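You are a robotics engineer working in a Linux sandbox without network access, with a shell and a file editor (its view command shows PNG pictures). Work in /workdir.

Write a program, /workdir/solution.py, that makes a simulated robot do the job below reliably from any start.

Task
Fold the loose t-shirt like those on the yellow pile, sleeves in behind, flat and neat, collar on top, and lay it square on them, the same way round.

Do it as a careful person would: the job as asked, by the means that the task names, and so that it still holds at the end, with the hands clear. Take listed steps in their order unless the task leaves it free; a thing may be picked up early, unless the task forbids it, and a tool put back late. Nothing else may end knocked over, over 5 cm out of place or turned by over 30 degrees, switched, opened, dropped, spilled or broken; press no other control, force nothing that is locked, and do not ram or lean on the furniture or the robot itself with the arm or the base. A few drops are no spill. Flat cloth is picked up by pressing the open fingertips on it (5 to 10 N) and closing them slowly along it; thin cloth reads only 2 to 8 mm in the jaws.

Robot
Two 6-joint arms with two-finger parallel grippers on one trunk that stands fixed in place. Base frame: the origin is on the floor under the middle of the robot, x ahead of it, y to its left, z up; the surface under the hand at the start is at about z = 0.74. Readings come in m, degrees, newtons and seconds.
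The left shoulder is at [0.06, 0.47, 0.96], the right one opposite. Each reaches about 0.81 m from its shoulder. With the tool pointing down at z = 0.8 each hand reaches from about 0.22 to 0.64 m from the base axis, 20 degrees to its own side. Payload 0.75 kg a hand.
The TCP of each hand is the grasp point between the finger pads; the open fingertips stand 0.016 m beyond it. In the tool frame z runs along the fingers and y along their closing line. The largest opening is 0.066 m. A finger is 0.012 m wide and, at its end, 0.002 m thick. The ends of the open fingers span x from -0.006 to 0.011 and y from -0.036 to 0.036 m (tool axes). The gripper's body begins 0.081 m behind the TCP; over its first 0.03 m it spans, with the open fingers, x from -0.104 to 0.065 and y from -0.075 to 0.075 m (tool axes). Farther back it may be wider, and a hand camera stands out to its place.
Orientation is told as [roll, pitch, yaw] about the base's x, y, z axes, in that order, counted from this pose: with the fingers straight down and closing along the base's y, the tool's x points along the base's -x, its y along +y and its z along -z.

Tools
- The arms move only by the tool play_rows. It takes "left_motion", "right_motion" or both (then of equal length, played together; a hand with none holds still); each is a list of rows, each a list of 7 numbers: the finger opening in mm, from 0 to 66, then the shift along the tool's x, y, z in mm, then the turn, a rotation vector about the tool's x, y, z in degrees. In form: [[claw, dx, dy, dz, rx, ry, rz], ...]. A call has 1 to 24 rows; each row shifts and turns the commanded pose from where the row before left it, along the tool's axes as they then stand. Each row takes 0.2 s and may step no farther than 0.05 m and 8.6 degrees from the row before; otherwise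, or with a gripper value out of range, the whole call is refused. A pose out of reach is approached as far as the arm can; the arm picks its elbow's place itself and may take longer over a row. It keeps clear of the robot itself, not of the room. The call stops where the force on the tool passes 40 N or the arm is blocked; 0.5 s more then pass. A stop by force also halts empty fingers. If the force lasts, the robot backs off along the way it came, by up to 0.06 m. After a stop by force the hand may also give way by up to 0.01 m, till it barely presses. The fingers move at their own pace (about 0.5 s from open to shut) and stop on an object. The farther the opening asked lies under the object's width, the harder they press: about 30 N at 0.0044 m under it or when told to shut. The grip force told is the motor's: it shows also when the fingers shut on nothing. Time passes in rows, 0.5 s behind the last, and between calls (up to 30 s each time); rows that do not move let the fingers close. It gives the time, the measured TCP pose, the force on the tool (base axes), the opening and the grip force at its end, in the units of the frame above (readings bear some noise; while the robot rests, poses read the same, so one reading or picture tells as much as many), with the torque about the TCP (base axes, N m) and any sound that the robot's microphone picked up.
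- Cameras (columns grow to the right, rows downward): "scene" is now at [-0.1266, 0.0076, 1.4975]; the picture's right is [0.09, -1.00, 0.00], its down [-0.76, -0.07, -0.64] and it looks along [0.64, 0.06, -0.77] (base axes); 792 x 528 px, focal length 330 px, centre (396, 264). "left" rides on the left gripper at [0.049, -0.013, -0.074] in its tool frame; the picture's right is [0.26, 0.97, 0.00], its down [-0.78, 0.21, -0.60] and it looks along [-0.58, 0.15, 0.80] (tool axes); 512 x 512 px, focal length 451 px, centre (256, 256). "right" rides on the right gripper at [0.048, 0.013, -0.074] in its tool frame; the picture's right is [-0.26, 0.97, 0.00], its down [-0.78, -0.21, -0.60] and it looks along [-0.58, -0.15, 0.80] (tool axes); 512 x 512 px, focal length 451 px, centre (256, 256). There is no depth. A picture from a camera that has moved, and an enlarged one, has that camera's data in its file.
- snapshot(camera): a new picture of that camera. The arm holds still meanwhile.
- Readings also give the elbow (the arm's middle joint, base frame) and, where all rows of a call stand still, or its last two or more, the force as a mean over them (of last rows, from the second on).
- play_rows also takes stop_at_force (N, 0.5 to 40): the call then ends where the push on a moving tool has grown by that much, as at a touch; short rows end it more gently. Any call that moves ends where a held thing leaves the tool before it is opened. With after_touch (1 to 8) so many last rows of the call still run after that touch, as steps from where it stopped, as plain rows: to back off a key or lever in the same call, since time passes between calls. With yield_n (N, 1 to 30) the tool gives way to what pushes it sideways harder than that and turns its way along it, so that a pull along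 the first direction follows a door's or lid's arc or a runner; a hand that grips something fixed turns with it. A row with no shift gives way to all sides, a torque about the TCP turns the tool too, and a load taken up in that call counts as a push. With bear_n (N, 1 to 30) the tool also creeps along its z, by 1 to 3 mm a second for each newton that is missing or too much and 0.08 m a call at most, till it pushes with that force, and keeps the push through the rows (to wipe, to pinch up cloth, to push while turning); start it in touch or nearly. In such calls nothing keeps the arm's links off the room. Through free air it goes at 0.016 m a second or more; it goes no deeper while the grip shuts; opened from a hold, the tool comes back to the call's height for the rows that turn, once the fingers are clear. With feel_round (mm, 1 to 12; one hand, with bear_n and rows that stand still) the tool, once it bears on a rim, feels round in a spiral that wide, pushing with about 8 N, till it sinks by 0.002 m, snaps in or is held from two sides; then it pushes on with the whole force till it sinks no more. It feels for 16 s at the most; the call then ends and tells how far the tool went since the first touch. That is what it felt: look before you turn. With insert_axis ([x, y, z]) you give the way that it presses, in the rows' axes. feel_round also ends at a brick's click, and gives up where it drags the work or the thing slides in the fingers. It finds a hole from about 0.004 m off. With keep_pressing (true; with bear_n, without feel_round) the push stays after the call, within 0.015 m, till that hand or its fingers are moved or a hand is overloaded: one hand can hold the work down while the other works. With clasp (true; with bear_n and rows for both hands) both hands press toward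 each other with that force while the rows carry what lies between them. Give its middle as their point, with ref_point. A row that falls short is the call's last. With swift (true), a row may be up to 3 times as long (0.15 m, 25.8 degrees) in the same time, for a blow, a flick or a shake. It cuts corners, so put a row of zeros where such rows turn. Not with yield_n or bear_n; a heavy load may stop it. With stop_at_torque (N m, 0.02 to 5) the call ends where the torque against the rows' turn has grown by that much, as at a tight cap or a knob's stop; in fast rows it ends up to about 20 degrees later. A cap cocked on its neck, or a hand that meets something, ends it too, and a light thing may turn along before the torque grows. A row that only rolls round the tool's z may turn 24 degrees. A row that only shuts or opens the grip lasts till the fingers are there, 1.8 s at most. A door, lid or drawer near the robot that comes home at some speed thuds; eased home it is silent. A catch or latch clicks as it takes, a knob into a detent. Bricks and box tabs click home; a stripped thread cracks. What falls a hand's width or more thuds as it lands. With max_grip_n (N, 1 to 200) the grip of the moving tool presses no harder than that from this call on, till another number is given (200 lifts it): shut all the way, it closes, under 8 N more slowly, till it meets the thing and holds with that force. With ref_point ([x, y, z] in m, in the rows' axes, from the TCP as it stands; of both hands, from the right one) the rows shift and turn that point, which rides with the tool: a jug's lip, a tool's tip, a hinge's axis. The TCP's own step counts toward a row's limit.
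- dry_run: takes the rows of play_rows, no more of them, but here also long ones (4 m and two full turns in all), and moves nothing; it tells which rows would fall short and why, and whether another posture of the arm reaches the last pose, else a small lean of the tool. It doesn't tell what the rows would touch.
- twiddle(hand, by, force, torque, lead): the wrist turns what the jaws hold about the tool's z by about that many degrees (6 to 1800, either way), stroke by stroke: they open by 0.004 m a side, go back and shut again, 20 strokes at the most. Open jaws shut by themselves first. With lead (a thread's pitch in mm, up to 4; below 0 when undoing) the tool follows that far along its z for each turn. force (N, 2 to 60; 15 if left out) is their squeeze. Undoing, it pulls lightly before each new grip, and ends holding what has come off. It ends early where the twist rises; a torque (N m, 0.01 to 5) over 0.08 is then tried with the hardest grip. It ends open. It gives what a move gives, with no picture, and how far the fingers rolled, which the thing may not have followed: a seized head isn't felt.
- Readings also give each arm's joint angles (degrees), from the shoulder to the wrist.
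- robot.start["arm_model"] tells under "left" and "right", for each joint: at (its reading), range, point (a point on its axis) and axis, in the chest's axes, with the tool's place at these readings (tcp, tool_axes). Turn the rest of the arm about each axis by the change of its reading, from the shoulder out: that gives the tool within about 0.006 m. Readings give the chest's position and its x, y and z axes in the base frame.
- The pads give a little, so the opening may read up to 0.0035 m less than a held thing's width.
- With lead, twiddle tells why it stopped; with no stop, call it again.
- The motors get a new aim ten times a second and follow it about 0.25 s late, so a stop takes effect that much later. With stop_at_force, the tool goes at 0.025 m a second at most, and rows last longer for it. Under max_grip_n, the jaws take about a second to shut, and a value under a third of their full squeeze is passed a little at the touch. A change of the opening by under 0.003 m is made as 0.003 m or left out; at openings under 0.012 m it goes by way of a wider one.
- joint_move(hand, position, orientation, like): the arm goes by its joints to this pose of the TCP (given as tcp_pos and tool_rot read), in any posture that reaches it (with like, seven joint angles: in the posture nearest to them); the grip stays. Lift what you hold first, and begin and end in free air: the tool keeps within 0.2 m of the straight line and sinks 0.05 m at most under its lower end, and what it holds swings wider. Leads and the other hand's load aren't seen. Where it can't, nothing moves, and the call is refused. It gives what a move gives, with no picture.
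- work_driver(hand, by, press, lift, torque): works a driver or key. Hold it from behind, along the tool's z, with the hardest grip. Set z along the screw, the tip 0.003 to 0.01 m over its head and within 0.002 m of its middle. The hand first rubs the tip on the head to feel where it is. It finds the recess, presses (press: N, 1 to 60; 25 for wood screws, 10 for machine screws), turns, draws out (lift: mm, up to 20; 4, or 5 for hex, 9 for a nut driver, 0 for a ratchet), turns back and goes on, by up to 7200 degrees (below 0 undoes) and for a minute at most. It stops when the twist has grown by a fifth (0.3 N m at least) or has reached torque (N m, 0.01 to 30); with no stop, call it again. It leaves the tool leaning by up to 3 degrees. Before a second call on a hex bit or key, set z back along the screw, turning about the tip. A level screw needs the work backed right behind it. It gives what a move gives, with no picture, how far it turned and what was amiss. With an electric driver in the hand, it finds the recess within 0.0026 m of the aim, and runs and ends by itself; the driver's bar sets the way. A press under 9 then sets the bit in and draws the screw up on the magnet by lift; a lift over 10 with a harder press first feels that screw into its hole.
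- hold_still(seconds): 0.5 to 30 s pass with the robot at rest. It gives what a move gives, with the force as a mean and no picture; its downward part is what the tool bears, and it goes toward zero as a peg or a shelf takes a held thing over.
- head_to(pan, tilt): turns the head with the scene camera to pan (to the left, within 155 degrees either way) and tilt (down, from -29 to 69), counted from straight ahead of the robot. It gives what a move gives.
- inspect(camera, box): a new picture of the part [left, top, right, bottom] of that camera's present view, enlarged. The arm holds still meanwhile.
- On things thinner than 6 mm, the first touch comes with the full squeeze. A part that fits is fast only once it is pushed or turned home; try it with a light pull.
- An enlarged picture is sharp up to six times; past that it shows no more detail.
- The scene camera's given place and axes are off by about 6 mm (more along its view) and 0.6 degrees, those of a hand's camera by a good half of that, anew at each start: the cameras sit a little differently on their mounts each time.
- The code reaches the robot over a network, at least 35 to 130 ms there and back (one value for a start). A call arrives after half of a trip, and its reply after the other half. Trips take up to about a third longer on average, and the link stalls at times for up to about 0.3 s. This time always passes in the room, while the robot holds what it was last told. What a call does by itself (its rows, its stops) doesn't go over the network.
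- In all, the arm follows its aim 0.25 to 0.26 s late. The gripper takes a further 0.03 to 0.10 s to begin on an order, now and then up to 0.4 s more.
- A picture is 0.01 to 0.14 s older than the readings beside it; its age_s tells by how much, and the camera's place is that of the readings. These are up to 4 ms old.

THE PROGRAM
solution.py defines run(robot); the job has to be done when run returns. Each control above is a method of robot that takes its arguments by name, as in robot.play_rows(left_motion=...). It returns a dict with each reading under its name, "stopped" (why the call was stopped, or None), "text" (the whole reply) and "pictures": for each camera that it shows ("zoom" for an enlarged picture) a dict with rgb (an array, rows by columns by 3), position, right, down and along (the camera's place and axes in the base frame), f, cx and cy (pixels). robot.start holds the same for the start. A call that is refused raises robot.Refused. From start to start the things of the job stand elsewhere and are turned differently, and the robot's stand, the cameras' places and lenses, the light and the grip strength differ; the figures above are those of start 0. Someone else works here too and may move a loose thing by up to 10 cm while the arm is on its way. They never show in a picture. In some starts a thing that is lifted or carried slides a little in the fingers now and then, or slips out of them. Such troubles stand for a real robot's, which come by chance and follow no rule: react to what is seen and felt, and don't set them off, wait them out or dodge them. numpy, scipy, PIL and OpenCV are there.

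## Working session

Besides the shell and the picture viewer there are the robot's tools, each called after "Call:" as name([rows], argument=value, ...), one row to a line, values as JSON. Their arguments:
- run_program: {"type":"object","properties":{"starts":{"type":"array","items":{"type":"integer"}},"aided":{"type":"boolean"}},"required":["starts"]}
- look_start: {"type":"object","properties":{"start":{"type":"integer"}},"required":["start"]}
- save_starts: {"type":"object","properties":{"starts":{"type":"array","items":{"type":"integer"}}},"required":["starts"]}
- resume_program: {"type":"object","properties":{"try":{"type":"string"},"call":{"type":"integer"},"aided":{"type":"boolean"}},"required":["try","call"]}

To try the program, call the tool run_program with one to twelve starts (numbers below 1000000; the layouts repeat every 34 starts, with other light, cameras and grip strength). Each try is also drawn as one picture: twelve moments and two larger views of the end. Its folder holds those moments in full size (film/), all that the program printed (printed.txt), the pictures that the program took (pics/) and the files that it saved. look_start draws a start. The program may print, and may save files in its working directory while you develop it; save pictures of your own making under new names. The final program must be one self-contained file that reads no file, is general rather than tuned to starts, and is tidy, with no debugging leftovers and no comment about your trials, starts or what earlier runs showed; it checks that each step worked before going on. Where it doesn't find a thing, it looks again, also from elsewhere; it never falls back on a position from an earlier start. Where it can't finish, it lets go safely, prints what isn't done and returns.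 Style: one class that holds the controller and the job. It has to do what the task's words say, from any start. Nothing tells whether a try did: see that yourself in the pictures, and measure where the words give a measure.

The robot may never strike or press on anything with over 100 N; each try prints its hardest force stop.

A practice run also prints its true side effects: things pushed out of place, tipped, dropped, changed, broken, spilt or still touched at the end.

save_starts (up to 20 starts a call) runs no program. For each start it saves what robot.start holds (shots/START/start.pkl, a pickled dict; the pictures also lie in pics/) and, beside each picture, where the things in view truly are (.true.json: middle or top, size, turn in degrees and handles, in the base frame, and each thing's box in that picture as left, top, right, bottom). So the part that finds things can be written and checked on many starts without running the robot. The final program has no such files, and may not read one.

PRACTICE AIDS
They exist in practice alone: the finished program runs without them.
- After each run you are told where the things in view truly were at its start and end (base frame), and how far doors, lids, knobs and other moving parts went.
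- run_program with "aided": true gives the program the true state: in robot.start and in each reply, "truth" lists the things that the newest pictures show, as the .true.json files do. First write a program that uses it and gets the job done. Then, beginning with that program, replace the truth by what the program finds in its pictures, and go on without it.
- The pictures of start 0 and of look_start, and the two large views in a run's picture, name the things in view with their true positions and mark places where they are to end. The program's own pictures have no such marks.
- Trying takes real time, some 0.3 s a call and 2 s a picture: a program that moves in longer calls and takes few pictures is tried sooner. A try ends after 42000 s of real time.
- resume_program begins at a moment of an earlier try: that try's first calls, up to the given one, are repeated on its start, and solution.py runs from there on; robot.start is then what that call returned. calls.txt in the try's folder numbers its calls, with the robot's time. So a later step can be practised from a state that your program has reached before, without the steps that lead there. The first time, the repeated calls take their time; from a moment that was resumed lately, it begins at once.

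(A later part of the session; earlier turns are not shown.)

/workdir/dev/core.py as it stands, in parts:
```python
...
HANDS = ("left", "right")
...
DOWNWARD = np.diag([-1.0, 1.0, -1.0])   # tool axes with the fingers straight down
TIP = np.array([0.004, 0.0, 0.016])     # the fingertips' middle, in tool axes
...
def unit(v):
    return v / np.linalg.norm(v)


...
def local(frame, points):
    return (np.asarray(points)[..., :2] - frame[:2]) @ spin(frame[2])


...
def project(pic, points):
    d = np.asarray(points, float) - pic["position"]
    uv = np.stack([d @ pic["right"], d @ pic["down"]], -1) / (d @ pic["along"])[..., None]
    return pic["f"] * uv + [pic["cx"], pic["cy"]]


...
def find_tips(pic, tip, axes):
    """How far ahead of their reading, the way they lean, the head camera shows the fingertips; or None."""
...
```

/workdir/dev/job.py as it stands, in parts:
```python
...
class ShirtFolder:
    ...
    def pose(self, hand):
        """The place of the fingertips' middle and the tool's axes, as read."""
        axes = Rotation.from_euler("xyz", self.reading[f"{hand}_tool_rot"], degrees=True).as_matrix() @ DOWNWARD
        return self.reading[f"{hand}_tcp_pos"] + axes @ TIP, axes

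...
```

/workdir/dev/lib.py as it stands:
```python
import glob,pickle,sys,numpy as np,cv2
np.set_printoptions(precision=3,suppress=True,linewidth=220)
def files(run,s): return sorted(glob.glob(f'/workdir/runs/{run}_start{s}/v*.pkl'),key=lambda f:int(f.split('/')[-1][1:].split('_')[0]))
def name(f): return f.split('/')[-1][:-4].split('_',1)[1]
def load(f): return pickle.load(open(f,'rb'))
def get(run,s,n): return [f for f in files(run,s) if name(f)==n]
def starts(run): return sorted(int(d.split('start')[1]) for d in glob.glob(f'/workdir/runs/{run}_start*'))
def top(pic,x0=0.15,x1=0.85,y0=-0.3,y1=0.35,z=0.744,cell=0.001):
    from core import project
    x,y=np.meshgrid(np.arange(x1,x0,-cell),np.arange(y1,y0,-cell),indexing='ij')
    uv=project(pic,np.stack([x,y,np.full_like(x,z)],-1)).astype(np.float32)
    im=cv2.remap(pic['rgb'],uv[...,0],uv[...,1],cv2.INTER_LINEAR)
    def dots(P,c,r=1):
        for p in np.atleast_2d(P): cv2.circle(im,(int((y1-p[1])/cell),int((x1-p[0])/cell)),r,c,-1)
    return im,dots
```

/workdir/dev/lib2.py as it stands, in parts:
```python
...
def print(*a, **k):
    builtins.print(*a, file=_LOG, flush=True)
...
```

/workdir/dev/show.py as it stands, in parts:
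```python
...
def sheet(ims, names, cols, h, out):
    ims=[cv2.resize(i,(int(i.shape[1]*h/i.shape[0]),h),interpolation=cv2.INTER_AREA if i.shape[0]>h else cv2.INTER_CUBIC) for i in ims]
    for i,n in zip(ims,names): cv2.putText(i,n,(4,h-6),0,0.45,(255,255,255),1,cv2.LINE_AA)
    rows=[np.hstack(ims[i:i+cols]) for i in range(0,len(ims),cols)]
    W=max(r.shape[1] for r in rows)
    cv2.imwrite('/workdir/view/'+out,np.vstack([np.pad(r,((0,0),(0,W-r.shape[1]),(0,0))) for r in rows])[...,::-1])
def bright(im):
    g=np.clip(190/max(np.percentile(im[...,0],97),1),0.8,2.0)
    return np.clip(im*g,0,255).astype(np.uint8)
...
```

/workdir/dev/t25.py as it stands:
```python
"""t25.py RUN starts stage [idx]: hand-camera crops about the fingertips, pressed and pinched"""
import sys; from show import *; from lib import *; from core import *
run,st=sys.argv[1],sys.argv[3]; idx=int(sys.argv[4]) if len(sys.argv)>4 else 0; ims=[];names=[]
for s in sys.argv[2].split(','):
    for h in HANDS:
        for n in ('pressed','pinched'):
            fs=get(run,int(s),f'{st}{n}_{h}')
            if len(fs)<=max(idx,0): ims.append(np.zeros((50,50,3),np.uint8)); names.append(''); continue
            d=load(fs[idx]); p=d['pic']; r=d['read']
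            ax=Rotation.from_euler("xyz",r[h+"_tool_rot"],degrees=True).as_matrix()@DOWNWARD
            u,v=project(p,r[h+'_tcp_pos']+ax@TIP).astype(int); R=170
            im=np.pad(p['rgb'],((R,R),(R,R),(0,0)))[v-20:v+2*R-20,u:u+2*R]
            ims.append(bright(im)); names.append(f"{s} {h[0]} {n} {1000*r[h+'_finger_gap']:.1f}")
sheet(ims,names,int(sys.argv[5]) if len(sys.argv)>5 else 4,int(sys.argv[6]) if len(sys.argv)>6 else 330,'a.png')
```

```bash
cd /workdir/dev; python3 rows.py 015 400 0,1,2,3,5,8,9,12,14,16,19 Clook:0@0.4,0.17,0.81,0.17 4; for s in 0 1 2 3 4 5 8 9 12 14 16 19; do grep -h "^start\|SETBACK\|lift check\|^short\|^stack\|^corner" ../runs/015_start$s/log.txt | sed 's/  */ /g' | tr '\n' ';' | cut -c1-600; echo; done
```

```text
start 0 (0.04, 0.028, 34, 4, 0.7);corner left 22 85;corner right 23 -86;lift check 145 -24;short [-71.4 -0.8] u 25.0 50.35732891404754;short [-40.6 -0.2] u 55.0 19.603082014650674;short [-18.8 -0. ] u 74.60308201465067 -2.160196977904479;stack [-16.5 1. ] [-10.9 -0.6 7.2 10.8];

start 1 (0.047, 0.031, 34, 6, 0.7);corner left 22 80;corner right 22 -81;lift check 137 -22;short [-50.3 9.8] u 25.0 29.332026869537845;short [-19.8 12.3] u 54.33202686953785 -1.2359616146940324;stack [-16.8 11.8] [-16.9 -0.5 5.1 12.7];

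start 2 (0.044, 0.028, 20, 5, 0.3);corner left 26 89;corner right 28 -91;lift check 145 -24;short [-55.3 -2.7] u 25.0 34.33651557953145;short [-26. -0.8] u 55.0 4.987684254120561;stack [-17.1 2.1] [-9.7 1. 7.4 9.7];

start 3 (0.04, 0.03, 45, 4, 0.7);corner left 23 85;corner right 24 -89;lift check 119 -41;short [-67.2 15.1] u 25.0 46.225129784698964;short [-32.9 21.8] u 55.0 11.947532374649034;short [-21. 22.5] u 66.94753237464904 0.028330684295294062;stack [-19.3 24. ] [-20.2 0.3 22.8 25.5];

start 4 (0.04, 0.028, 34, 6, 0.7);SETBACK the fingers get no hold of the cloth;corner left 25 81;corner right 23 -86;lift check 212 -114;SETBACK the fingers get the hem without the shoulders;corner left 40 67;corner right 46 -85;lift check 225 -129;SETBACK the fingers get the hem without the shoulders;corner left 54 114;corner right 65 -104;lift check 285 -130;SETBACK the fingers get the hem without the shoulders;corner left 53 120;corner right 51 -116;lift check 319 -121;SETBACK the fingers get the hem without the shoulders;

start 5 (0.047, 0.031, 34, 5, 0.3);corner left 21 85;corner right 26 -90;lift check 149 -17;short [-67.8 5.9] u 25.0 46.83496069595686;short [-37.7 8.4] u 55.0 16.694174852414918;short [-21.4 7.8] u 71.69417485241492 0.3782873059667985;stack [-19.6 8.5] [-8.4 4.3 20.4 26.1];

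start 8 (0.044, 0.028, 20, 4, 0.7);corner left 25 89;corner right 24 -90;lift check 159 -47;short [-61.9 5.7] u 25.0 40.910513112209976;short [-32.2 12. ] u 55.0 11.168550430371297;short [-21.3 13.4] u 66.1685504303713 0.33705241677889697;stack [-16.5 14.3] [-14.2 0.5 14.7 19.9];

start 9 (0.04, 0.03, 45, 6, 0.7);corner left 24 90;corner right 28 -94;lift check 160 -55;short [-74.6 3.4] u 25.0 53.58441558079378;short [-43.4 9.6] u 55.0 22.37578471664092;short [-19.1 11.1] u 77.37578471664092 -1.9298069725520346;stack [-17.6 11.5] [-14.7 2. 13.6 16.6];

start 12 (0.04, 0.028, 34, 5, 0.3);corner left 21 86;corner right 23 -83;lift check 157 -29;short [-74.1 9.2] u 25.0 53.068859800569456;short [-41.1 14.7] u 55.0 20.14025997459946;short [-19.8 14.3] u 75.14025997459946 -1.2083936535797895;stack [-17.4 14.6] [-14.2 1.2 14.5 18.7];

start 14 (0.047, 0.031, 34, 4, 0.7);corner left 22 86;corner right 25 -89;lift check 137 -41;short [-66.6 8.8] u 25.0 45.6084517581834;short [-32.5 13.5] u 55.0 11.459748994930077;short [-21.4 13.1] u 66.45974899493008 0.3688198577435665;stack [-22.2 10.1] [-12.8 2. 10.6 19.1];

start 16 (0.044, 0.028, 20, 6, 0.7);corner left 23 89;corner right 26 -92;lift check 128 -35;short [-60. -24.4] u 25.0 38.95611026920021;short [-32.4 -21.2] u 55.0 11.388939644476658;short [-21.3 -20.6] u 66.38893964447666 0.2982673536214182;stack [-17.3 -8.2] [-12.6 0.5 7.2 9.2];

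start 19 (0.04, 0.03, 45, 5, 0.3);corner left 24 95;corner right 36 -86;lift check 161 -57;short [-61.6 -3.7] u 25.0 40.625409852605415;short [-32.7 -1.3] u 55.0 11.728600007850938;short [-22.5 -1.9] u 66.72860000785094 1.4551102268777378;stack [-19.9 4.7] [-7.8 2.9 18.3 20.5];
```

View /workdir/view/a.png

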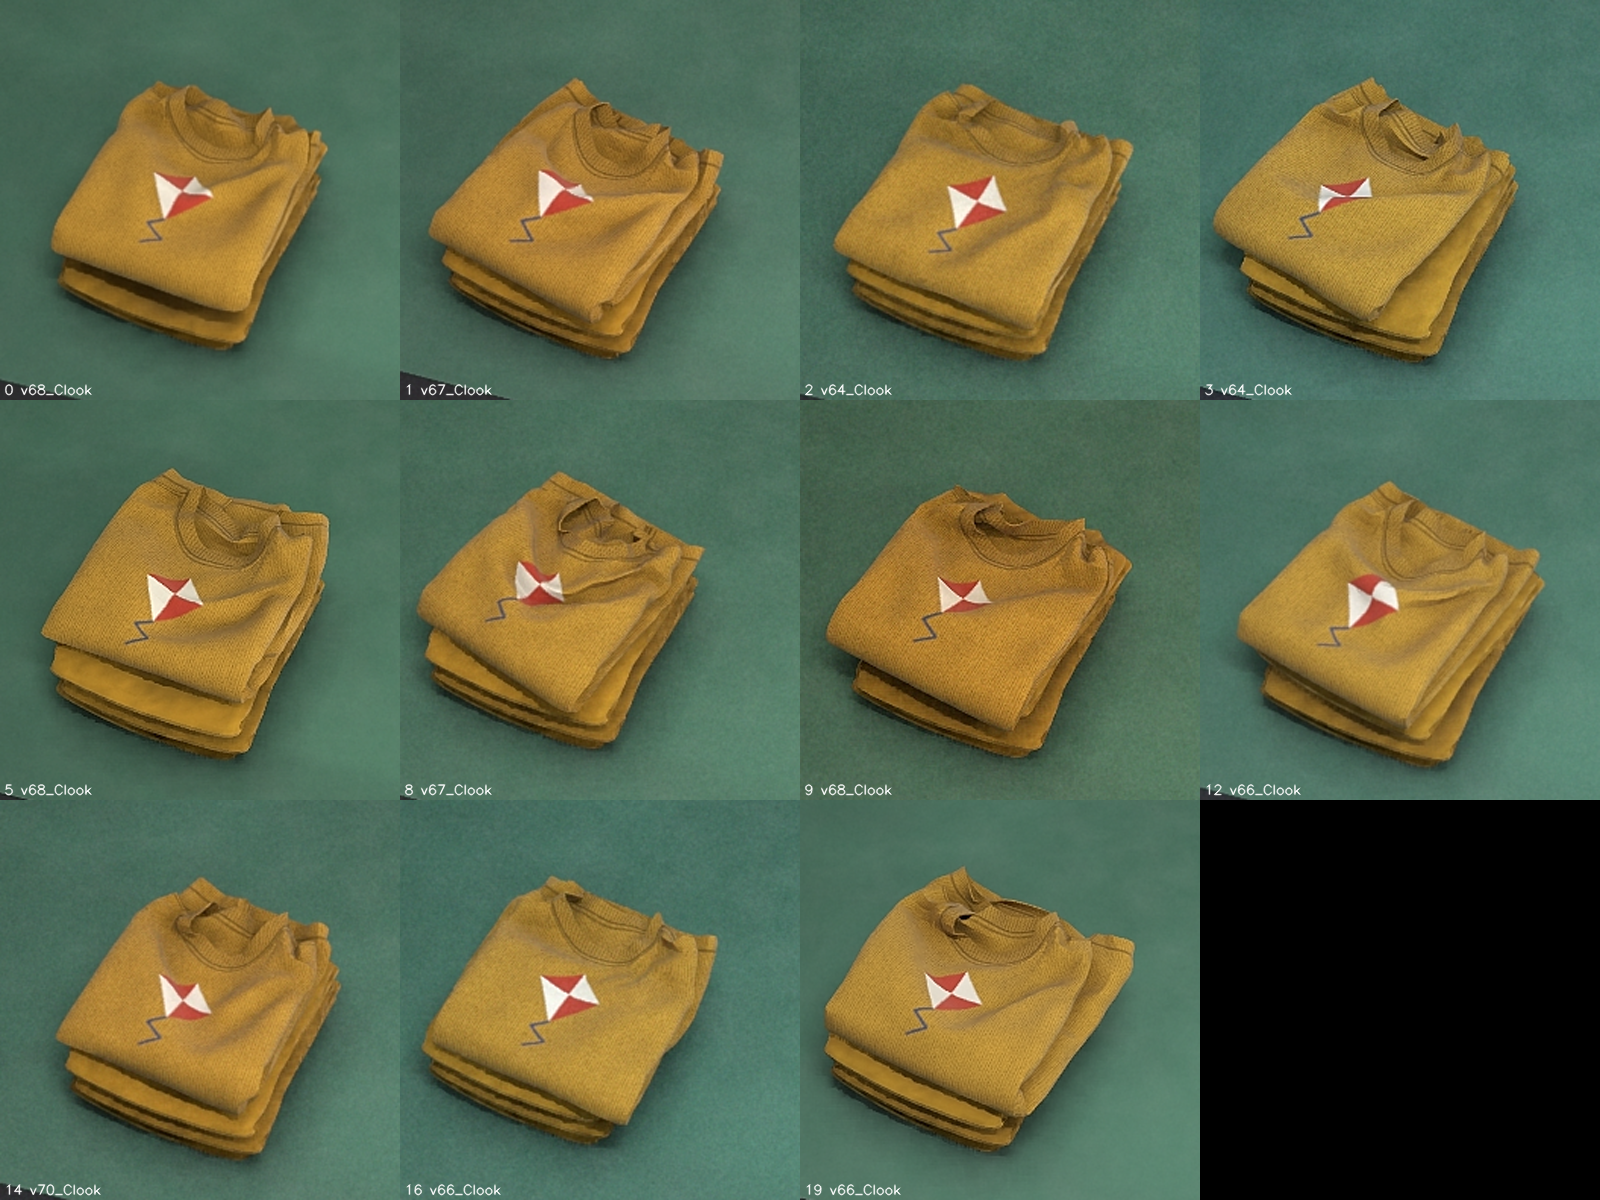

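```bash
cd /workdir/dev; cat > t34.py <<'E'
"""final shirt in the frame of the pile's top shirt; slip of that shirt on the one below"""
from lib import *; from core import *
np.set_printoptions(precision=0,suppress=True,linewidth=250)
run=sys.argv[1]
def frames(T): return {round((p['centre'][2]-.75)/.021):np.r_[p['centre'][:2],(p['yaw']+45)%90-45] for p in T if p['name']=='folded t-shirt'}
for s in starts(run):
    if not get(run,s,'Clook'): continue
    F=[frames(load(f)['truth']) for f in files(run,s) if name(f) in ('Alook','Blook','Hlook','Llook')]; F0=[f for f in F if 2 in f and 1 in f]
    for f in get(run,s,'Plook')[::-1]:
        T=load(f)['truth']; P=frames(T); t=[t for t in T if 'loose' in t['name']]
        if 2 in P and 1 in P and t: break
    t=t[0]; C=1000*local(P[2],np.array(t['corners'])); C=C[np.argsort(np.arctan2(C[:,1],C[:,0]))]
    rel=lambda P: np.r_[1000*local(P[1],P[2]),P[2][2]-P[1][2]]
    print(s,'corners',*C,'neck',1000*local(P[2],np.array(t['neck'])),round(1000*(t['neck'][2]-.802)),'hem',*1000*local(P[2],np.array(t['own_corners'][:2])),'top',round(1000*(t['top_z']-.802)),'slip',rel(P)-(rel(F0[0]) if F0 else 0))
E
python3 t34.py 015 | sed 's/\. */ /g; s/  */ /g'; python3 rows.py 015 400 2,0,8,5 Llook:-1@0.14 Lheld:0@0.4,-0.13,0.82,0.18 Lhang:0@0.18 Llast@0.4,0.17,0.82,0.17
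```

```text
0 corners [-120 -96 ] [ 77 -87 ] [80 74 ] [-126 76 ] neck [61 -4 ] 35 hem [69 13 ] [ 69 -28 ] top 37 slip [23 -4 -2 ]
1 corners [-115 -65 ] [ 86 -96 ] [115 65 ] [-92 98 ] neck [ 74 -18 ] 24 hem [91 10 ] [ 87 -45 ] top 41 slip [-0 -3 0 ]
2 corners [-108 -85 ] [ 93 -101 ] [110 70 ] [-99 92 ] neck [92 -6 ] 13 hem [93 0 ] [ 94 -47 ] top 39 slip [3 1 0 ]
3 corners [-118 -43 ] [ 78 -86 ] [118 63 ] [-79 116 ] neck [ 71 -11 ] 15 hem [80 12 ] [ 80 -28 ] top 42 slip [-0 -4 0 ]
5 corners [-87 -81 ] [122 -85 ] [130 78 ] [-85 96 ] neck [ 84 -14 ] 9 hem [115 5 ] [109 -44 ] top 38 slip [3 4 0 ]
8 corners [-115 -63 ] [ 87 -99 ] [123 63 ] [-74 104 ] neck [ 72 -10 ] 13 hem [103 -8 ] [ 87 -47 ] top 48 slip [1 2 0 ]
9 corners [-126 -83 ] [ 66 -85 ] [72 86 ] [-122 94 ] neck [60 1 ] 28 hem [56 19 ] [ 49 -36 ] top 44 slip [21 -3 -6 ]
12 corners [-113 -73 ] [ 91 -83 ] [102 76 ] [-108 92 ] neck [74 8 ] 22 hem [89 18 ] [ 85 -18 ] top 41 slip [ 8 -3 -6 ]
14 corners [-101 -72 ] [101 -72 ] [118 57 ] [-92 92 ] neck [80 -3 ] 31 hem [94 -1 ] [ 91 -26 ] top 42 slip [-1 -3 -1 ]
16 corners [-106 -111 ] [ 99 -105 ] [105 62 ] [-102 66 ] neck [ 88 -16 ] 18 hem [74 6 ] [ 83 -51 ] top 44 slip [-0 -1 0 ]
19 corners [ -92 -103 ] [ 101 -114 ] [111 64 ] [-93 84 ] neck [75 8 ] 26 hem [81 20 ] [102 -74 ] top 44 slip [ 2 -0 0 ]
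```

View /workdir/view/a.png

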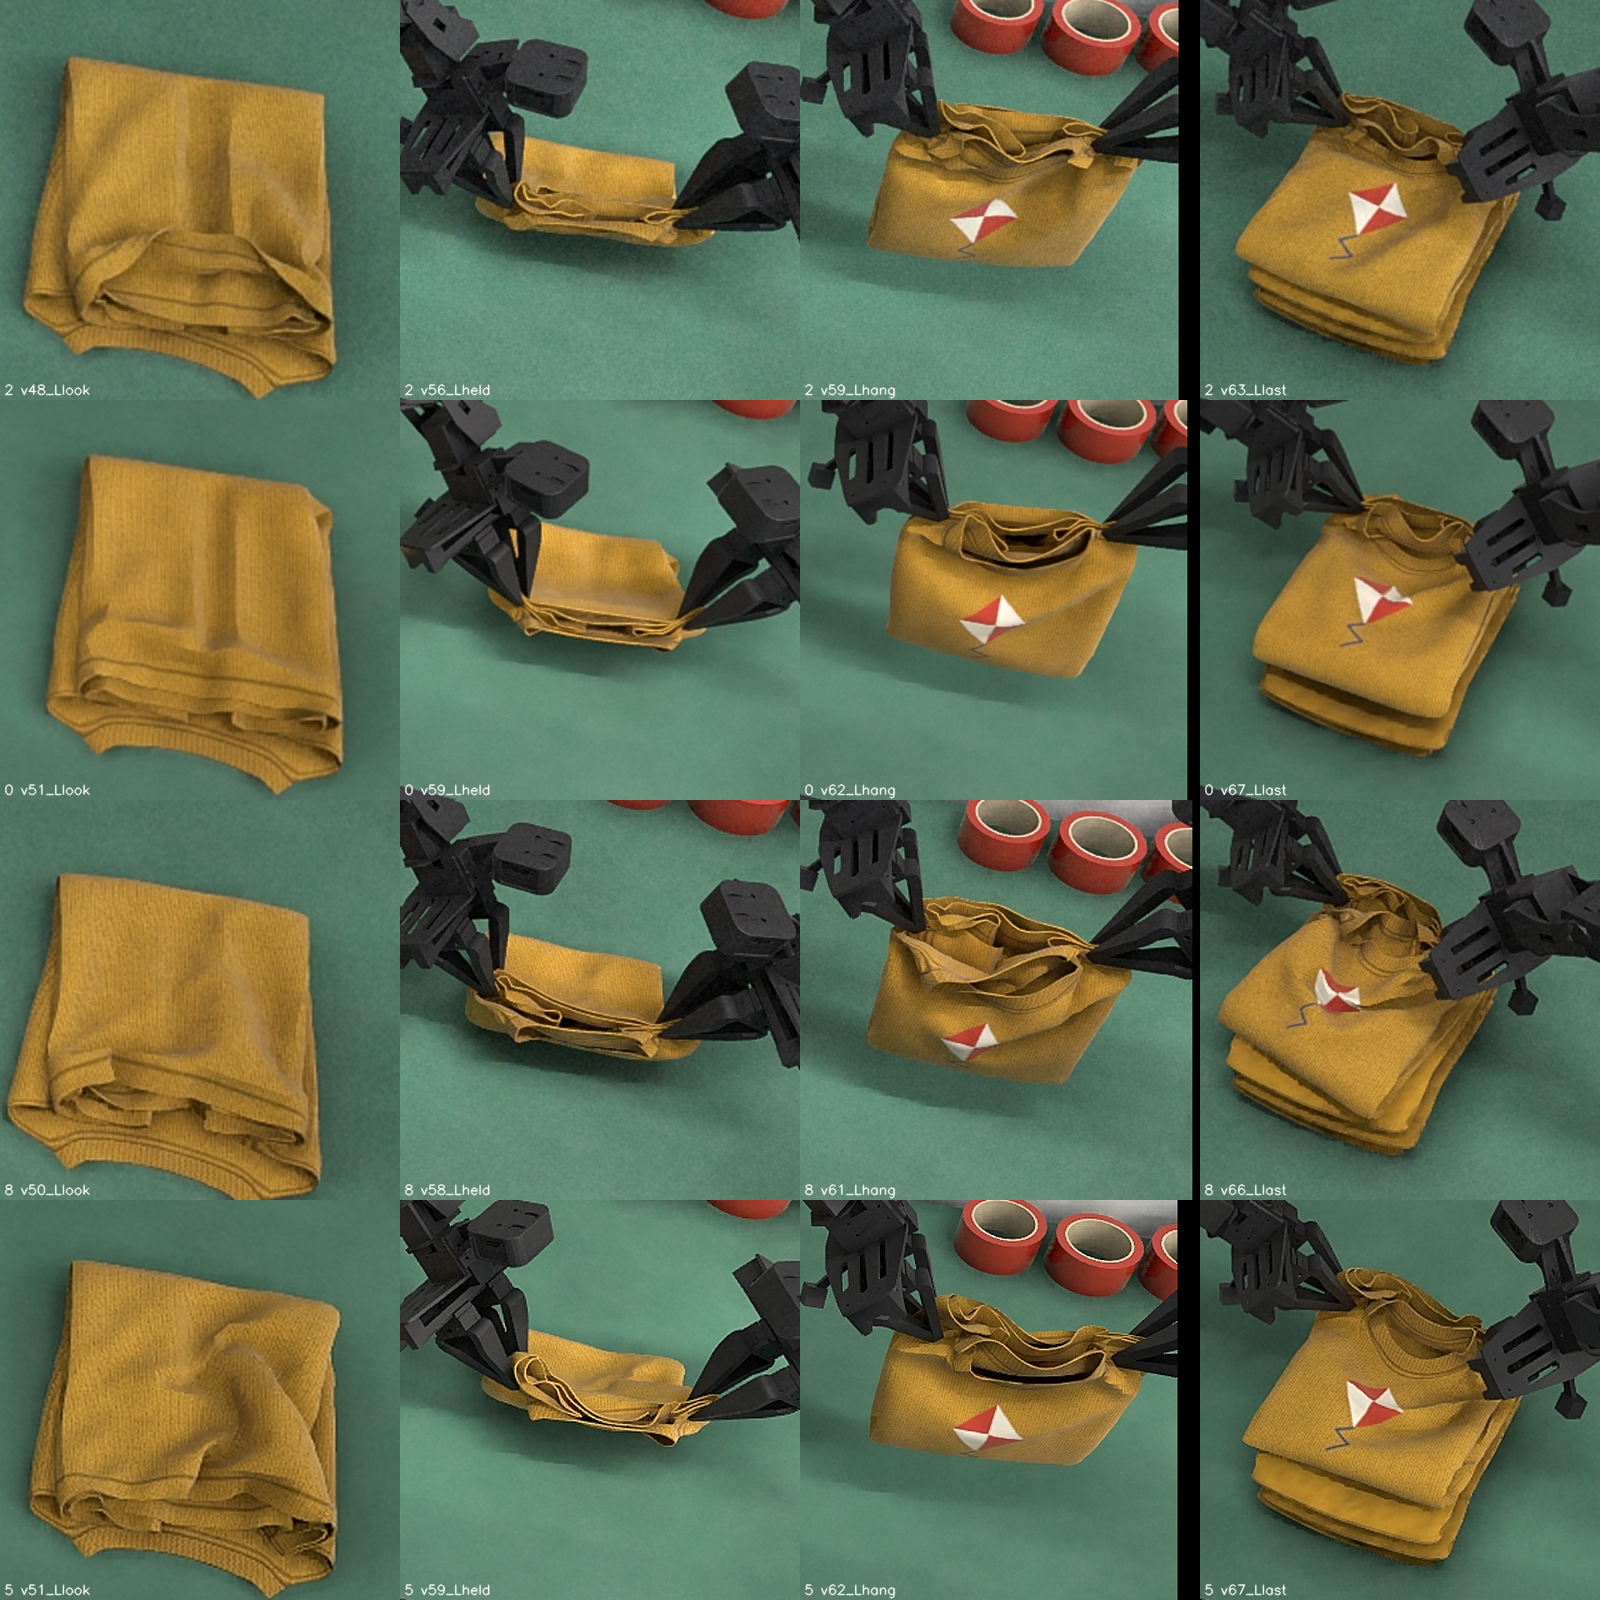

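```bash
cd /workdir/dev; python3 t25.py 015 2,0,8,5,16,4 L 0 6 265; cp ../view/a.png ../view/b.png; python3 rows.py 015 520 2,0,8,5,16,1 Plook:-1@0.15 3; ls ../runs/015_start2/film
```

```text
00_0s.png
01_19s.png
02_37s.png
03_58s.png
04_78s.png
05_92s.png
06_116s.png
07_130s.png
08_156s.png
09_209s.png
10_234s.png
11_268s.png
```

View /workdir/view/b.png

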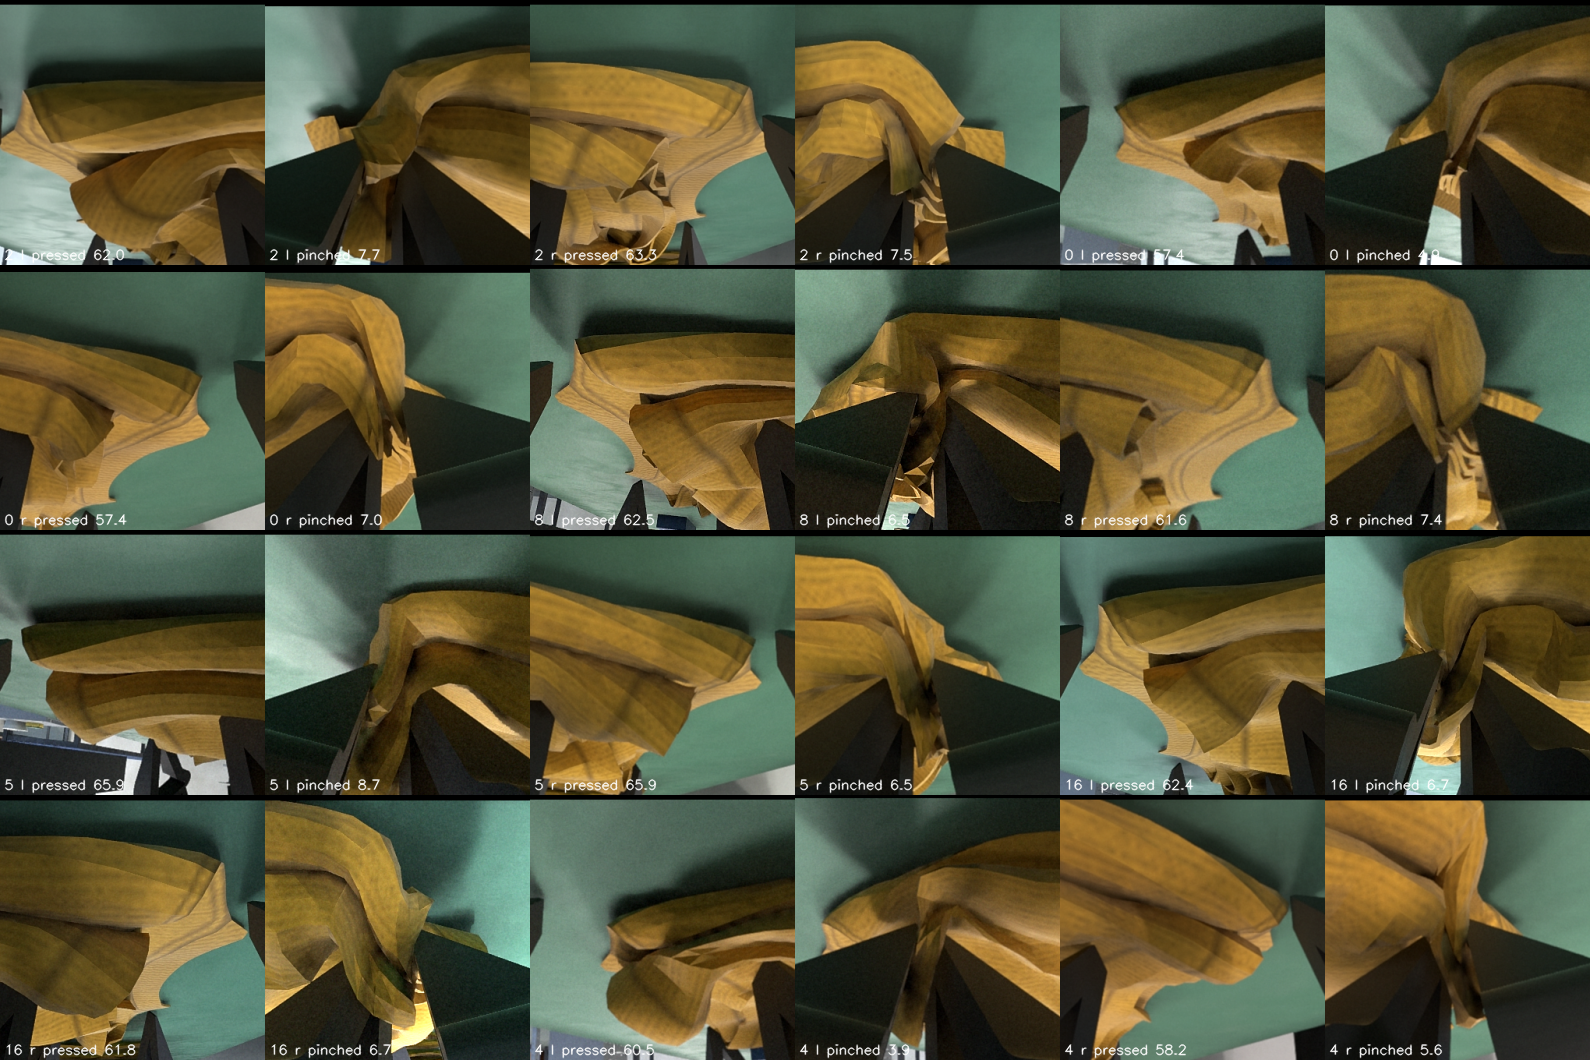

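View /workdir/view/a.png

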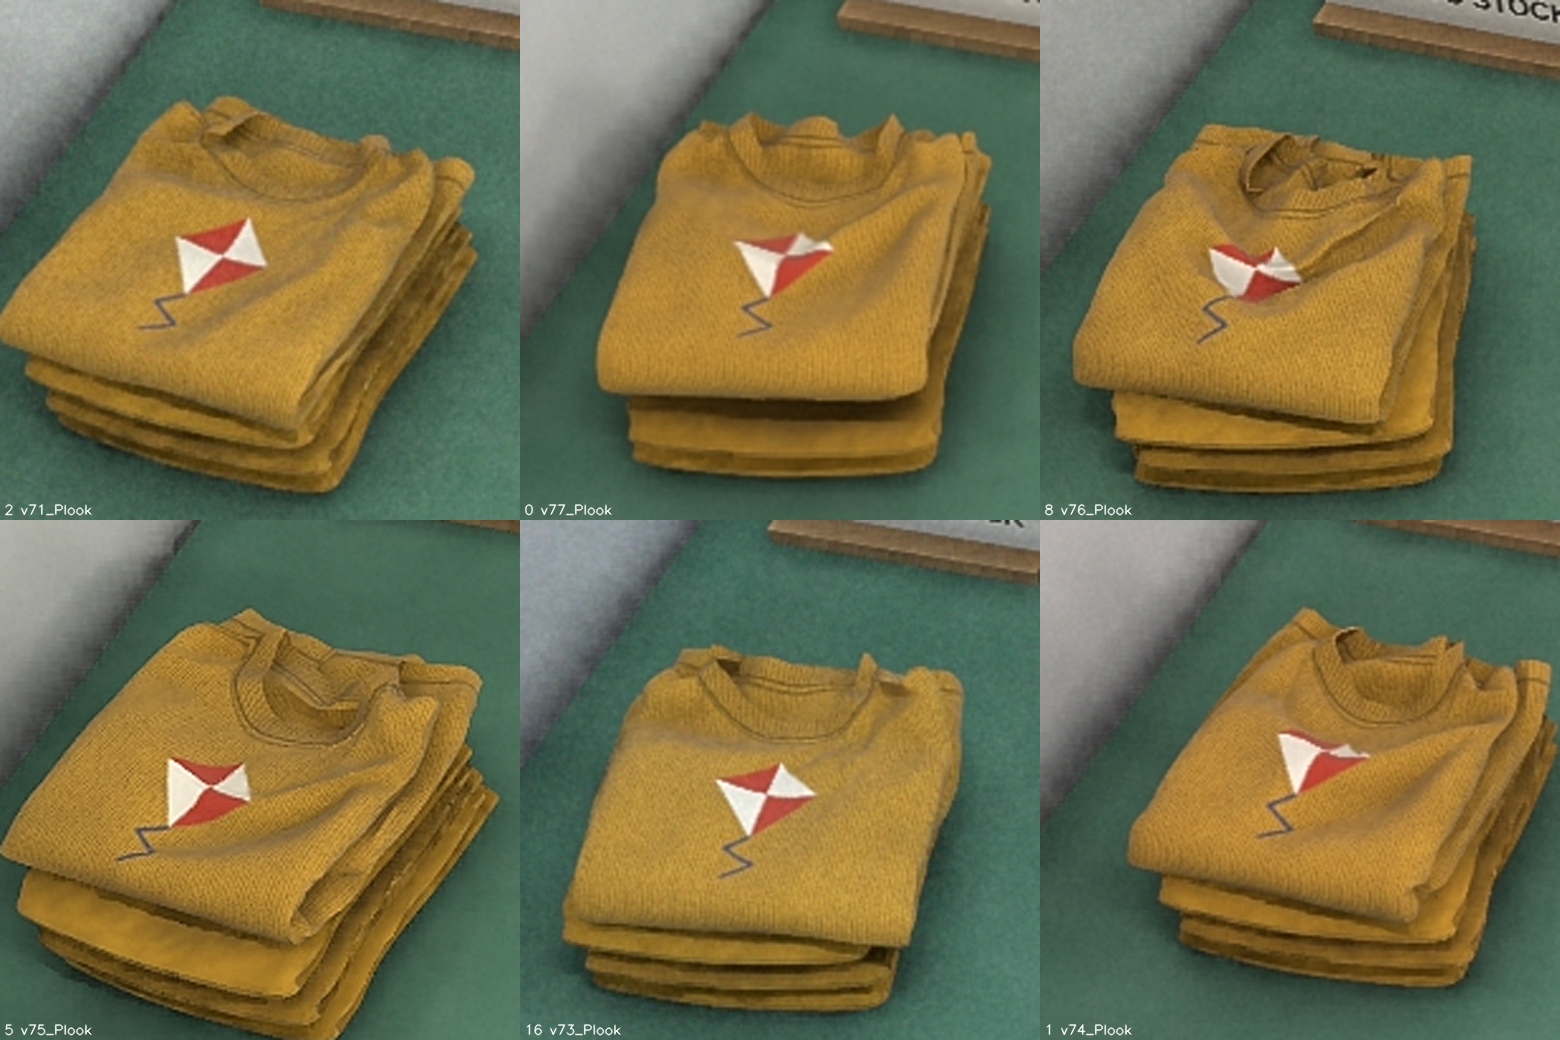

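```bash
cd /workdir/dev; cat > t35.py <<'E'
"""lengths from the fold: neck, end corners, hem's own corners; width of the open end"""
from lib import *; from core import *
np.set_printoptions(precision=0,suppress=True,linewidth=250)
def pose(r,h):
    ax=Rotation.from_euler("xyz",r[h+"_tool_rot"],degrees=True).as_matrix()@DOWNWARD
    return r[h+'_tcp_pos']+ax@TIP,ax
run=sys.argv[1]
for s in starts(run):
    o=[s]; fs=files(run,s); first=get(run,s,'Labove_left')
    if not first: continue
    pre=[f for f in fs[:fs.index(first[0])] if name(f)=='Llook'][-1]
    for n,f in (('pre',[pre]),('hang',get(run,s,'Lhang')[-1:]),('last',get(run,s,'Llast')),('end',get(run,s,'Clook'))):
        if not f: continue
        d=load(f[0]); t=[t for t in d['truth'] if 'loose' in t['name']][0]; C=np.array(t['corners']); N=np.array(t['neck']); H=np.array(t['own_corners'][:2])
        C=C[np.argsort(-np.linalg.norm(C-N,axis=1))]; F=C[:2].mean(0); ax=unit(C[2:].mean(0)-F); E=C[2:][np.argsort(-C[2:,1])]
        T=np.array([pose(d['read'],h)[0] for h in HANDS])
        if n=='hang': o+=['| hang',1000*(T[:,2]-C[:2][np.argsort(-C[:2,1]),2])]; continue
        o+=['|',n,'neck',round(1000*(N-F)@ax),'end',1000*(E-F)@ax,'hem',1000*(H-F)@ax,'w',round(1000*np.linalg.norm(E[0]-E[1]))]
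        if n=='last': o+=['tips',round(1000*np.linalg.norm(T[0]-T[1])),'h',1000*(T[:,2]-.802)]
    print(*o)
E
python3 t35.py 015 | sed 's/\. */ /g; s/  */ /g';python3 t35.py 014 2>/dev/null| sed 's/\. */ /g; s/  */ /g' | grep "^1 \|^14 "; grep -h "^tips\|^aim\|step" ../runs/015_start{0,2,5,8,16}/log.txt | grep -A4 "lay_on\|in_half" | grep tips | sed 's/  */ /g' | cut -c1-80 | sed -E 's/(0\.[0-9]{3})[0-9]+/\1/' | paste - - - -; grep -n "step fold_in_half" -A75 ../runs/015_start4/log.txt | grep -v "truth\|piles\|^.*pile \[" | cut -c1-200 | head -70
```

```text
0 | pre neck 212 end [202 206 ] hem [190 190 ] w 180 | hang [171 124 ] | last neck 144 end [157 158 ] hem [149 165 ] w 167 tips 116 h [33 33 ] | end neck 183 end [206 202 ] hem [195 194 ] w 162
1 | pre neck 210 end [201 207 ] hem [199 190 ] w 170 | hang [150 157 ] | last neck 150 end [139 162 ] hem [162 163 ] w 182 tips 105 h [33 34 ] | end neck 180 end [209 204 ] hem [193 198 ] w 164
2 | pre neck 212 end [203 206 ] hem [197 190 ] w 181 | hang [153 179 ] | last neck 130 end [149 155 ] hem [150 152 ] w 168 tips 110 h [33 35 ] | end neck 195 end [206 205 ] hem [196 201 ] w 171
3 | pre neck 211 end [200 206 ] hem [193 188 ] w 180 | hang [133 153 ] | last neck 152 end [169 175 ] hem [157 161 ] w 144 tips 116 h [32 32 ] | end neck 173 end [203 202 ] hem [176 190 ] w 153
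4 | pre neck 201 end [201 200 ] hem [202 199 ] w 161
5 | pre neck 209 end [201 200 ] hem [199 198 ] w 181 | hang [131 139 ] | last neck 145 end [142 148 ] hem [161 144 ] w 184 tips 119 h [35 37 ] | end neck 170 end [212 213 ] hem [201 196 ] w 162
8 | pre neck 215 end [203 207 ] hem [191 181 ] w 188 | hang [136 167 ] | last neck 161 end [153 157 ] hem [167 161 ] w 158 tips 116 h [34 34 ] | end neck 168 end [205 200 ] hem [200 190 ] w 165
9 | pre neck 221 end [212 213 ] hem [191 185 ] w 182 | hang [154 167 ] | last neck 128 end [152 157 ] hem [157 158 ] w 185 tips 133 h [34 34 ] | end neck 176 end [195 192 ] hem [179 174 ] w 167
12 | pre neck 215 end [207 210 ] hem [202 193 ] w 172 | hang [163 169 ] | last neck 134 end [153 165 ] hem [171 167 ] w 166 tips 119 h [32 33 ] | end neck 184 end [208 207 ] hem [198 198 ] w 159
14 | pre neck 206 end [195 200 ] hem [197 184 ] w 178 | hang [156 141 ] | last neck 119 end [143 153 ] hem [133 154 ] w 166 tips 117 h [34 35 ] | end neck 177 end [210 204 ] hem [190 189 ] w 129
16 | pre neck 213 end [203 203 ] hem [198 192 ] w 189 | hang [156 149 ] | last neck 139 end [160 147 ] hem [157 153 ] w 170 tips 112 h [34 31 ] | end neck 192 end [209 201 ] hem [180 187 ] w 166
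19 | pre neck 212 end [207 199 ] hem [206 192 ] w 179 | hang [147 134 ] | last neck 118 end [147 136 ] hem [150 153 ] w 200 tips 135 h [36 34 ] | end neck 168 end [199 204 ] hem [171 201 ] w 173
1 | pre neck 215 end [207 207 ] hem [197 195 ] w 181 | hang [148 161 ] | last neck 153 end [166 172 ] hem [164 156 ] w 164 tips 107 h [32 26 ]
14 | pre neck 215 end [208 206 ] hem [191 193 ] w 182 | hang [151 160 ] | last neck 148 end [162 184 ] hem [169 167 ] w 165 tips 125 h [31 32 ]
tips left -0.003 [-9.881 -7.213 0. ]	tips right 3.469446951953614e-17 [-5.08 2.892 0. ]	tips left -0.008 [-13.667 -5.394 0. ]	tips right -0.000 [-5.853 0.805 0. ]
tips left -0.004 [-1.501 -8.005 0. ]	tips right 0.004 [-2.788 -1.01 0. ]	tips left -0.014 [ -2.881 -18.087 0. ]	tips right -0.004 [-5.029 6.669 0. ]
tips left -0.015 [ -8.351 -19.547 0. ]	tips right 3.469446951953614e-17 [-8.961 2.457 0. ]	tips left -0.015 [ -9.703 -16.405 0. ]	tips right -0.001 [-10.94 -1.11 0. ]
tips left -0.007 [ 6.688 -10.682 0. ]	tips right 0.012 [ 9.372 -8.546 0. ]	tips left -0.009 [ 11.69 -18.203 0. ]	tips right 0.010 [ 7.234 -4.85 0. ]
tips left 0.003 [12.947 0.361 0. ]	tips right -0.003 [-5.696 6.844 0. ]	tips left -0.005 [ 5.773 -13.096 0. ]	tips right -0.009 [-7.243 11.689 0. ]
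109:#### step fold_in_half
110-  #61 n=2 l:[0.278 0.489 1.04 ] e=[-2 -1 -5] F=[ 1  0 -2] g=37.8 r:[ 0.3   -0.298  1.032] e=[ 0  2 -3] F=[4 3 1] g=39.0 
111-== v32 Hlook call=62 t=85 real=1376
115-folded [ 0.373  0.036 89.984] [-215.5   84.2 -210.9  -84.2  215.4  -86.8  211.    86.8]
116-bring [-0.133  0.026 89.984]
117-  #63 n=19 l:[0.361 0.108 0.781] e=[-1  2  5] F=[-3  3  1] g=28.9 r:[ 0.365 -0.123  0.785] e=[2 2 9] F=[ 0 -1  2] g=30.0 
118-== v33 Hhover call=64 t=90 real=1385
119-moved 0 976
120-  #65 n=21 l:[0.575 0.005 0.786] e=[ -8   5 -30] F=[ 0  1 -2] g=28.9 r:[ 0.336 -0.007  0.793] e=[  1  -7 -23] F=[-1 -1 -3] g=30.0 
121-  #66 n=16 l:[0.282 0.488 1.04 ] e=[ 2 -2 -5] F=[ 1  0 -1] g=37.8 r:[ 0.301 -0.297  1.031] e=[ 1  3 -4] F=[5 4 2] g=39.0 
122-== v34 Hlook call=67 t=99 real=1580
126-folded [ 0.502  0.012 -0.386] [-212.1   80.7 -217.5  -80.7  206.   -82.6  223.6   82.7]
127-bring [-0.004  0.002 -0.386]
128-  #68 n=13 l:[0.29  0.071 0.77 ] e=[0 2 3] F=[-2  3  3] g=37.8 r:[ 0.283 -0.06   0.773] e=[-1  1  6] F=[-2 -3  3] g=36.0 
129-== v35 Hhover call=69 t=102 real=1590
130-moved 2 1019
131-aim left 44 [ 0.  29.5] [-10.   24.8] 1.0
132-tips left None [-10.149   4.111   0.   ]
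133-aim right 73 [21.  -0.2] [  8.7 -15.4] 0.95
134-tips right 0.024000000000000056 [  8.702 -21.059   0.   ]
135-  #72 n=5 l:[0.29  0.079 0.747] e=[ 3 -3  9] F=[-4  7 15] g=35.7 r:[ 0.306 -0.066  0.752] e=[ 4  6 14] F=[ -5 -14  20] g=36.8 
136-  #75 n=8 l:[0.284 0.078 0.745] e=[-4 -4  7] F=[-8  6 12] g=0.3 r:[ 0.308 -0.065  0.753] e=[ 5  6 10] F=[0 0 6] g=3.5 
137-  #78 n=3 l:[0.294 0.077 0.773] e=[ 4 -1  6] F=[1 0 2] g=36.3 
138-== v42 Hheld call=79 t=110 real=1794
141-aim left 28 [-12.  -19.6] [-22.1 -15.5] 0.89
142-tips left -0.008999999999999973 [-22.125 -11.851   0.   ]
143-SETBACK the fingers get no hold of the cloth
144-  #81 n=6 l:[0.286 0.081 0.833] e=[ -4   4 -14] F=[-1  1 -3] g=36.3 r:[ 0.301 -0.072  0.811] e=[ -1   0 -12] F=[ 1  2 -3] g=26.5 
145-  #82 n=12 l:[0.277 0.488 1.043] e=[-3 -2 -2] F=[-3 -2 -4] g=36.3 r:[ 0.297 -0.298  1.028] e=[-3  2 -7] F=[ 1  0 -4] g=38.5 
146-== v44 Hlook call=83 t=116 real=1869
150-folded [ 0.494  0.009 -0.254] [-214.    81.9 -210.6  -81.9  207.2  -83.3  217.3   83.4]
151-bring [-0.002  0.    -0.254]
152-  #84 n=13 l:[0.281 0.075 0.771] e=[1 1 4] F=[-1  2  2] g=36.3 r:[ 0.304 -0.07   0.773] e=[1 1 6] F=[-2 -3  2] g=35.5 
153-== v45 Hhover call=85 t=120 real=1879
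154-moved 3 953
155-aim left 38 [ -2.8 -19.2] [-12.9 -15.1] 1.0
156-tips left -0.011999999999999976 [-12.908 -14.943   0.   ]
157-aim right 80 [0.2 7.8] [  8.9 -13.3] 1.0
158-tips right 0.01900000000000005 [  8.929 -16.04    0.   ]
159-  #88 n=5 l:[0.28  0.057 0.748] e=[ 5 -2 10] F=[-4 10 14] g=36.7 r:[ 0.306 -0.064  0.752] e=[ 5  6 14] F=[-4 -9 15] g=36.1 
160-  #91 n=8 l:[0.278 0.057 0.748] e=[ 3 -3  8] F=[0 1 7] g=8.3 r:[ 0.306 -0.064  0.752] e=[6 6 9] F=[1 0 9] g=8.5 
161-  #94 n=10 l:[0.297 0.06  0.926] e=[ -3   1 -15] F=[ 0  0 -4] g=3.0 r:[ 0.319 -0.072  0.926] e=[ -1  -1 -15] F=[-1  0 -4] g=3.2 
162-== v52 Hheld call=95 t=132 real=2217
165-drawn 0.2242448977175923 (np.float64(-0.10272956556904346), np.float64(0.1435849728848814), np.float64(2.718916498729851e-05))
166-  #96 n=14 l:[0.551 0.058 0.782] e=[-4  0  1] F=[-8  4  1] g=3.0 r:[ 0.574 -0.072  0.783] e=[-2  1  2] F=[-10  -5   3] g=3.2 
167-== v53 Hheld call=97 t=136 real=2334
170-length (np.float64(-0.07180445810590677), np.float64(0.13518039862374287), np.float64(-0.004339053046954963)) 0.21538943099078817
171-  #98 n=6 l:[0.57  0.059 0.833] e=[ -7   1 -28] F=[ 0  0 -3] g=32.0 r:[ 0.595 -0.074  0.833] e=[ -3  -1 -28] F=[-2 -1 -2] g=32.2 
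172-  #99 n=13 l:[0.283 0.486 1.042] e=[ 3 -4 -3] F=[4 0 2] g=38.0 r:[ 0.304 -0.297  1.031] e=[ 4  3 -4] F=[4 4 1] g=38.4 
173-== v54 Hlook call=100 t=141 real=2419
177-folded [0.524 0.004 1.568] [-100.7   86.2 -104.8  -86.1  110.1  -88.4   95.4   88.3]
178-#### step lay_on_pile
179-  #101 n=2 l:[0.282 0.488 1.042] e=[ 2 -2 -3] F=[4 0 1] g=38.0 r:[ 0.301 -0.299  1.031] e=[ 1  1 -4] F=[4 3 2] g=38.4 
180-== v55 Llook call=102 t=142 real=2422
184-folded [0.524 0.004 1.574] [-100.6   86.2 -105.1  -86.1  110.1  -88.4   95.5   88.3]
```

```bash
cd /workdir/dev; cat > t36.py <<'E'
from lib import *; from core import *; from show import *
np.set_printoptions(precision=0,suppress=True,linewidth=250)
def pose(r,h):
    ax=Rotation.from_euler("xyz",r[h+"_tool_rot"],degrees=True).as_matrix()@DOWNWARD
    return r[h+'_tcp_pos']+ax@TIP,ax
run=sys.argv[1]; ims=[];names=[]
for s in starts(run):
    if not get(run,s,'Llast'): continue
    o=[s]
    for n,i in (('Lhover',-1),('Lheld',0),('Lhang',0),('Lhang',1),('Llast',0)):
        d=load(get(run,s,n)[i]); P=[pose(d['read'],h) for h in HANDS]; e=[find_tips(d['pic'],*p) for p in P]
        T=[p[0]+(0 if x is None else x-.003)*unit(p[1][:,2]*[1,1,0]) for p,x in zip(P,e)]
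        o+=['|',n,*[None if x is None else round(1000*x) for x in e],'read',round(1000*np.linalg.norm(P[0][0]-P[1][0])),'seen',round(1000*np.linalg.norm(T[0]-T[1]))]
        if str(s) in sys.argv[2].split(',') and n!='Lhover':
            im=bright(d['pic']['rgb']).copy()
            for p in P: cv2.circle(im,tuple(project(d['pic'],p[0]).astype(int)),3,(0,0,255),-1)
            c=(P[0][0]+P[1][0])/2; u,v=project(d['pic'],c).astype(int); r=int(.13*d['pic']['f']/np.linalg.norm(d['pic']['position']-c)); im=np.pad(im,((r,r),(r,r),(0,0)))[v:v+2*r,u:u+2*r]
            ims.append(im); names.append(f'{s} {n}')
    print(*o)
sheet(ims,names,4,390,'a.png')
E
python3 t36.py 015 2,0,8,16
```

```text
Traceback (most recent call last):
  File "/workdir/dev/t36.py", line 11, in <module>
    d=load(get(run,s,n)[i]); P=[pose(d['read'],h) for h in HANDS]; e=[find_tips(d['pic'],*p) for p in P]
                                     ~^^^^^^^^
KeyError: 'read'
```

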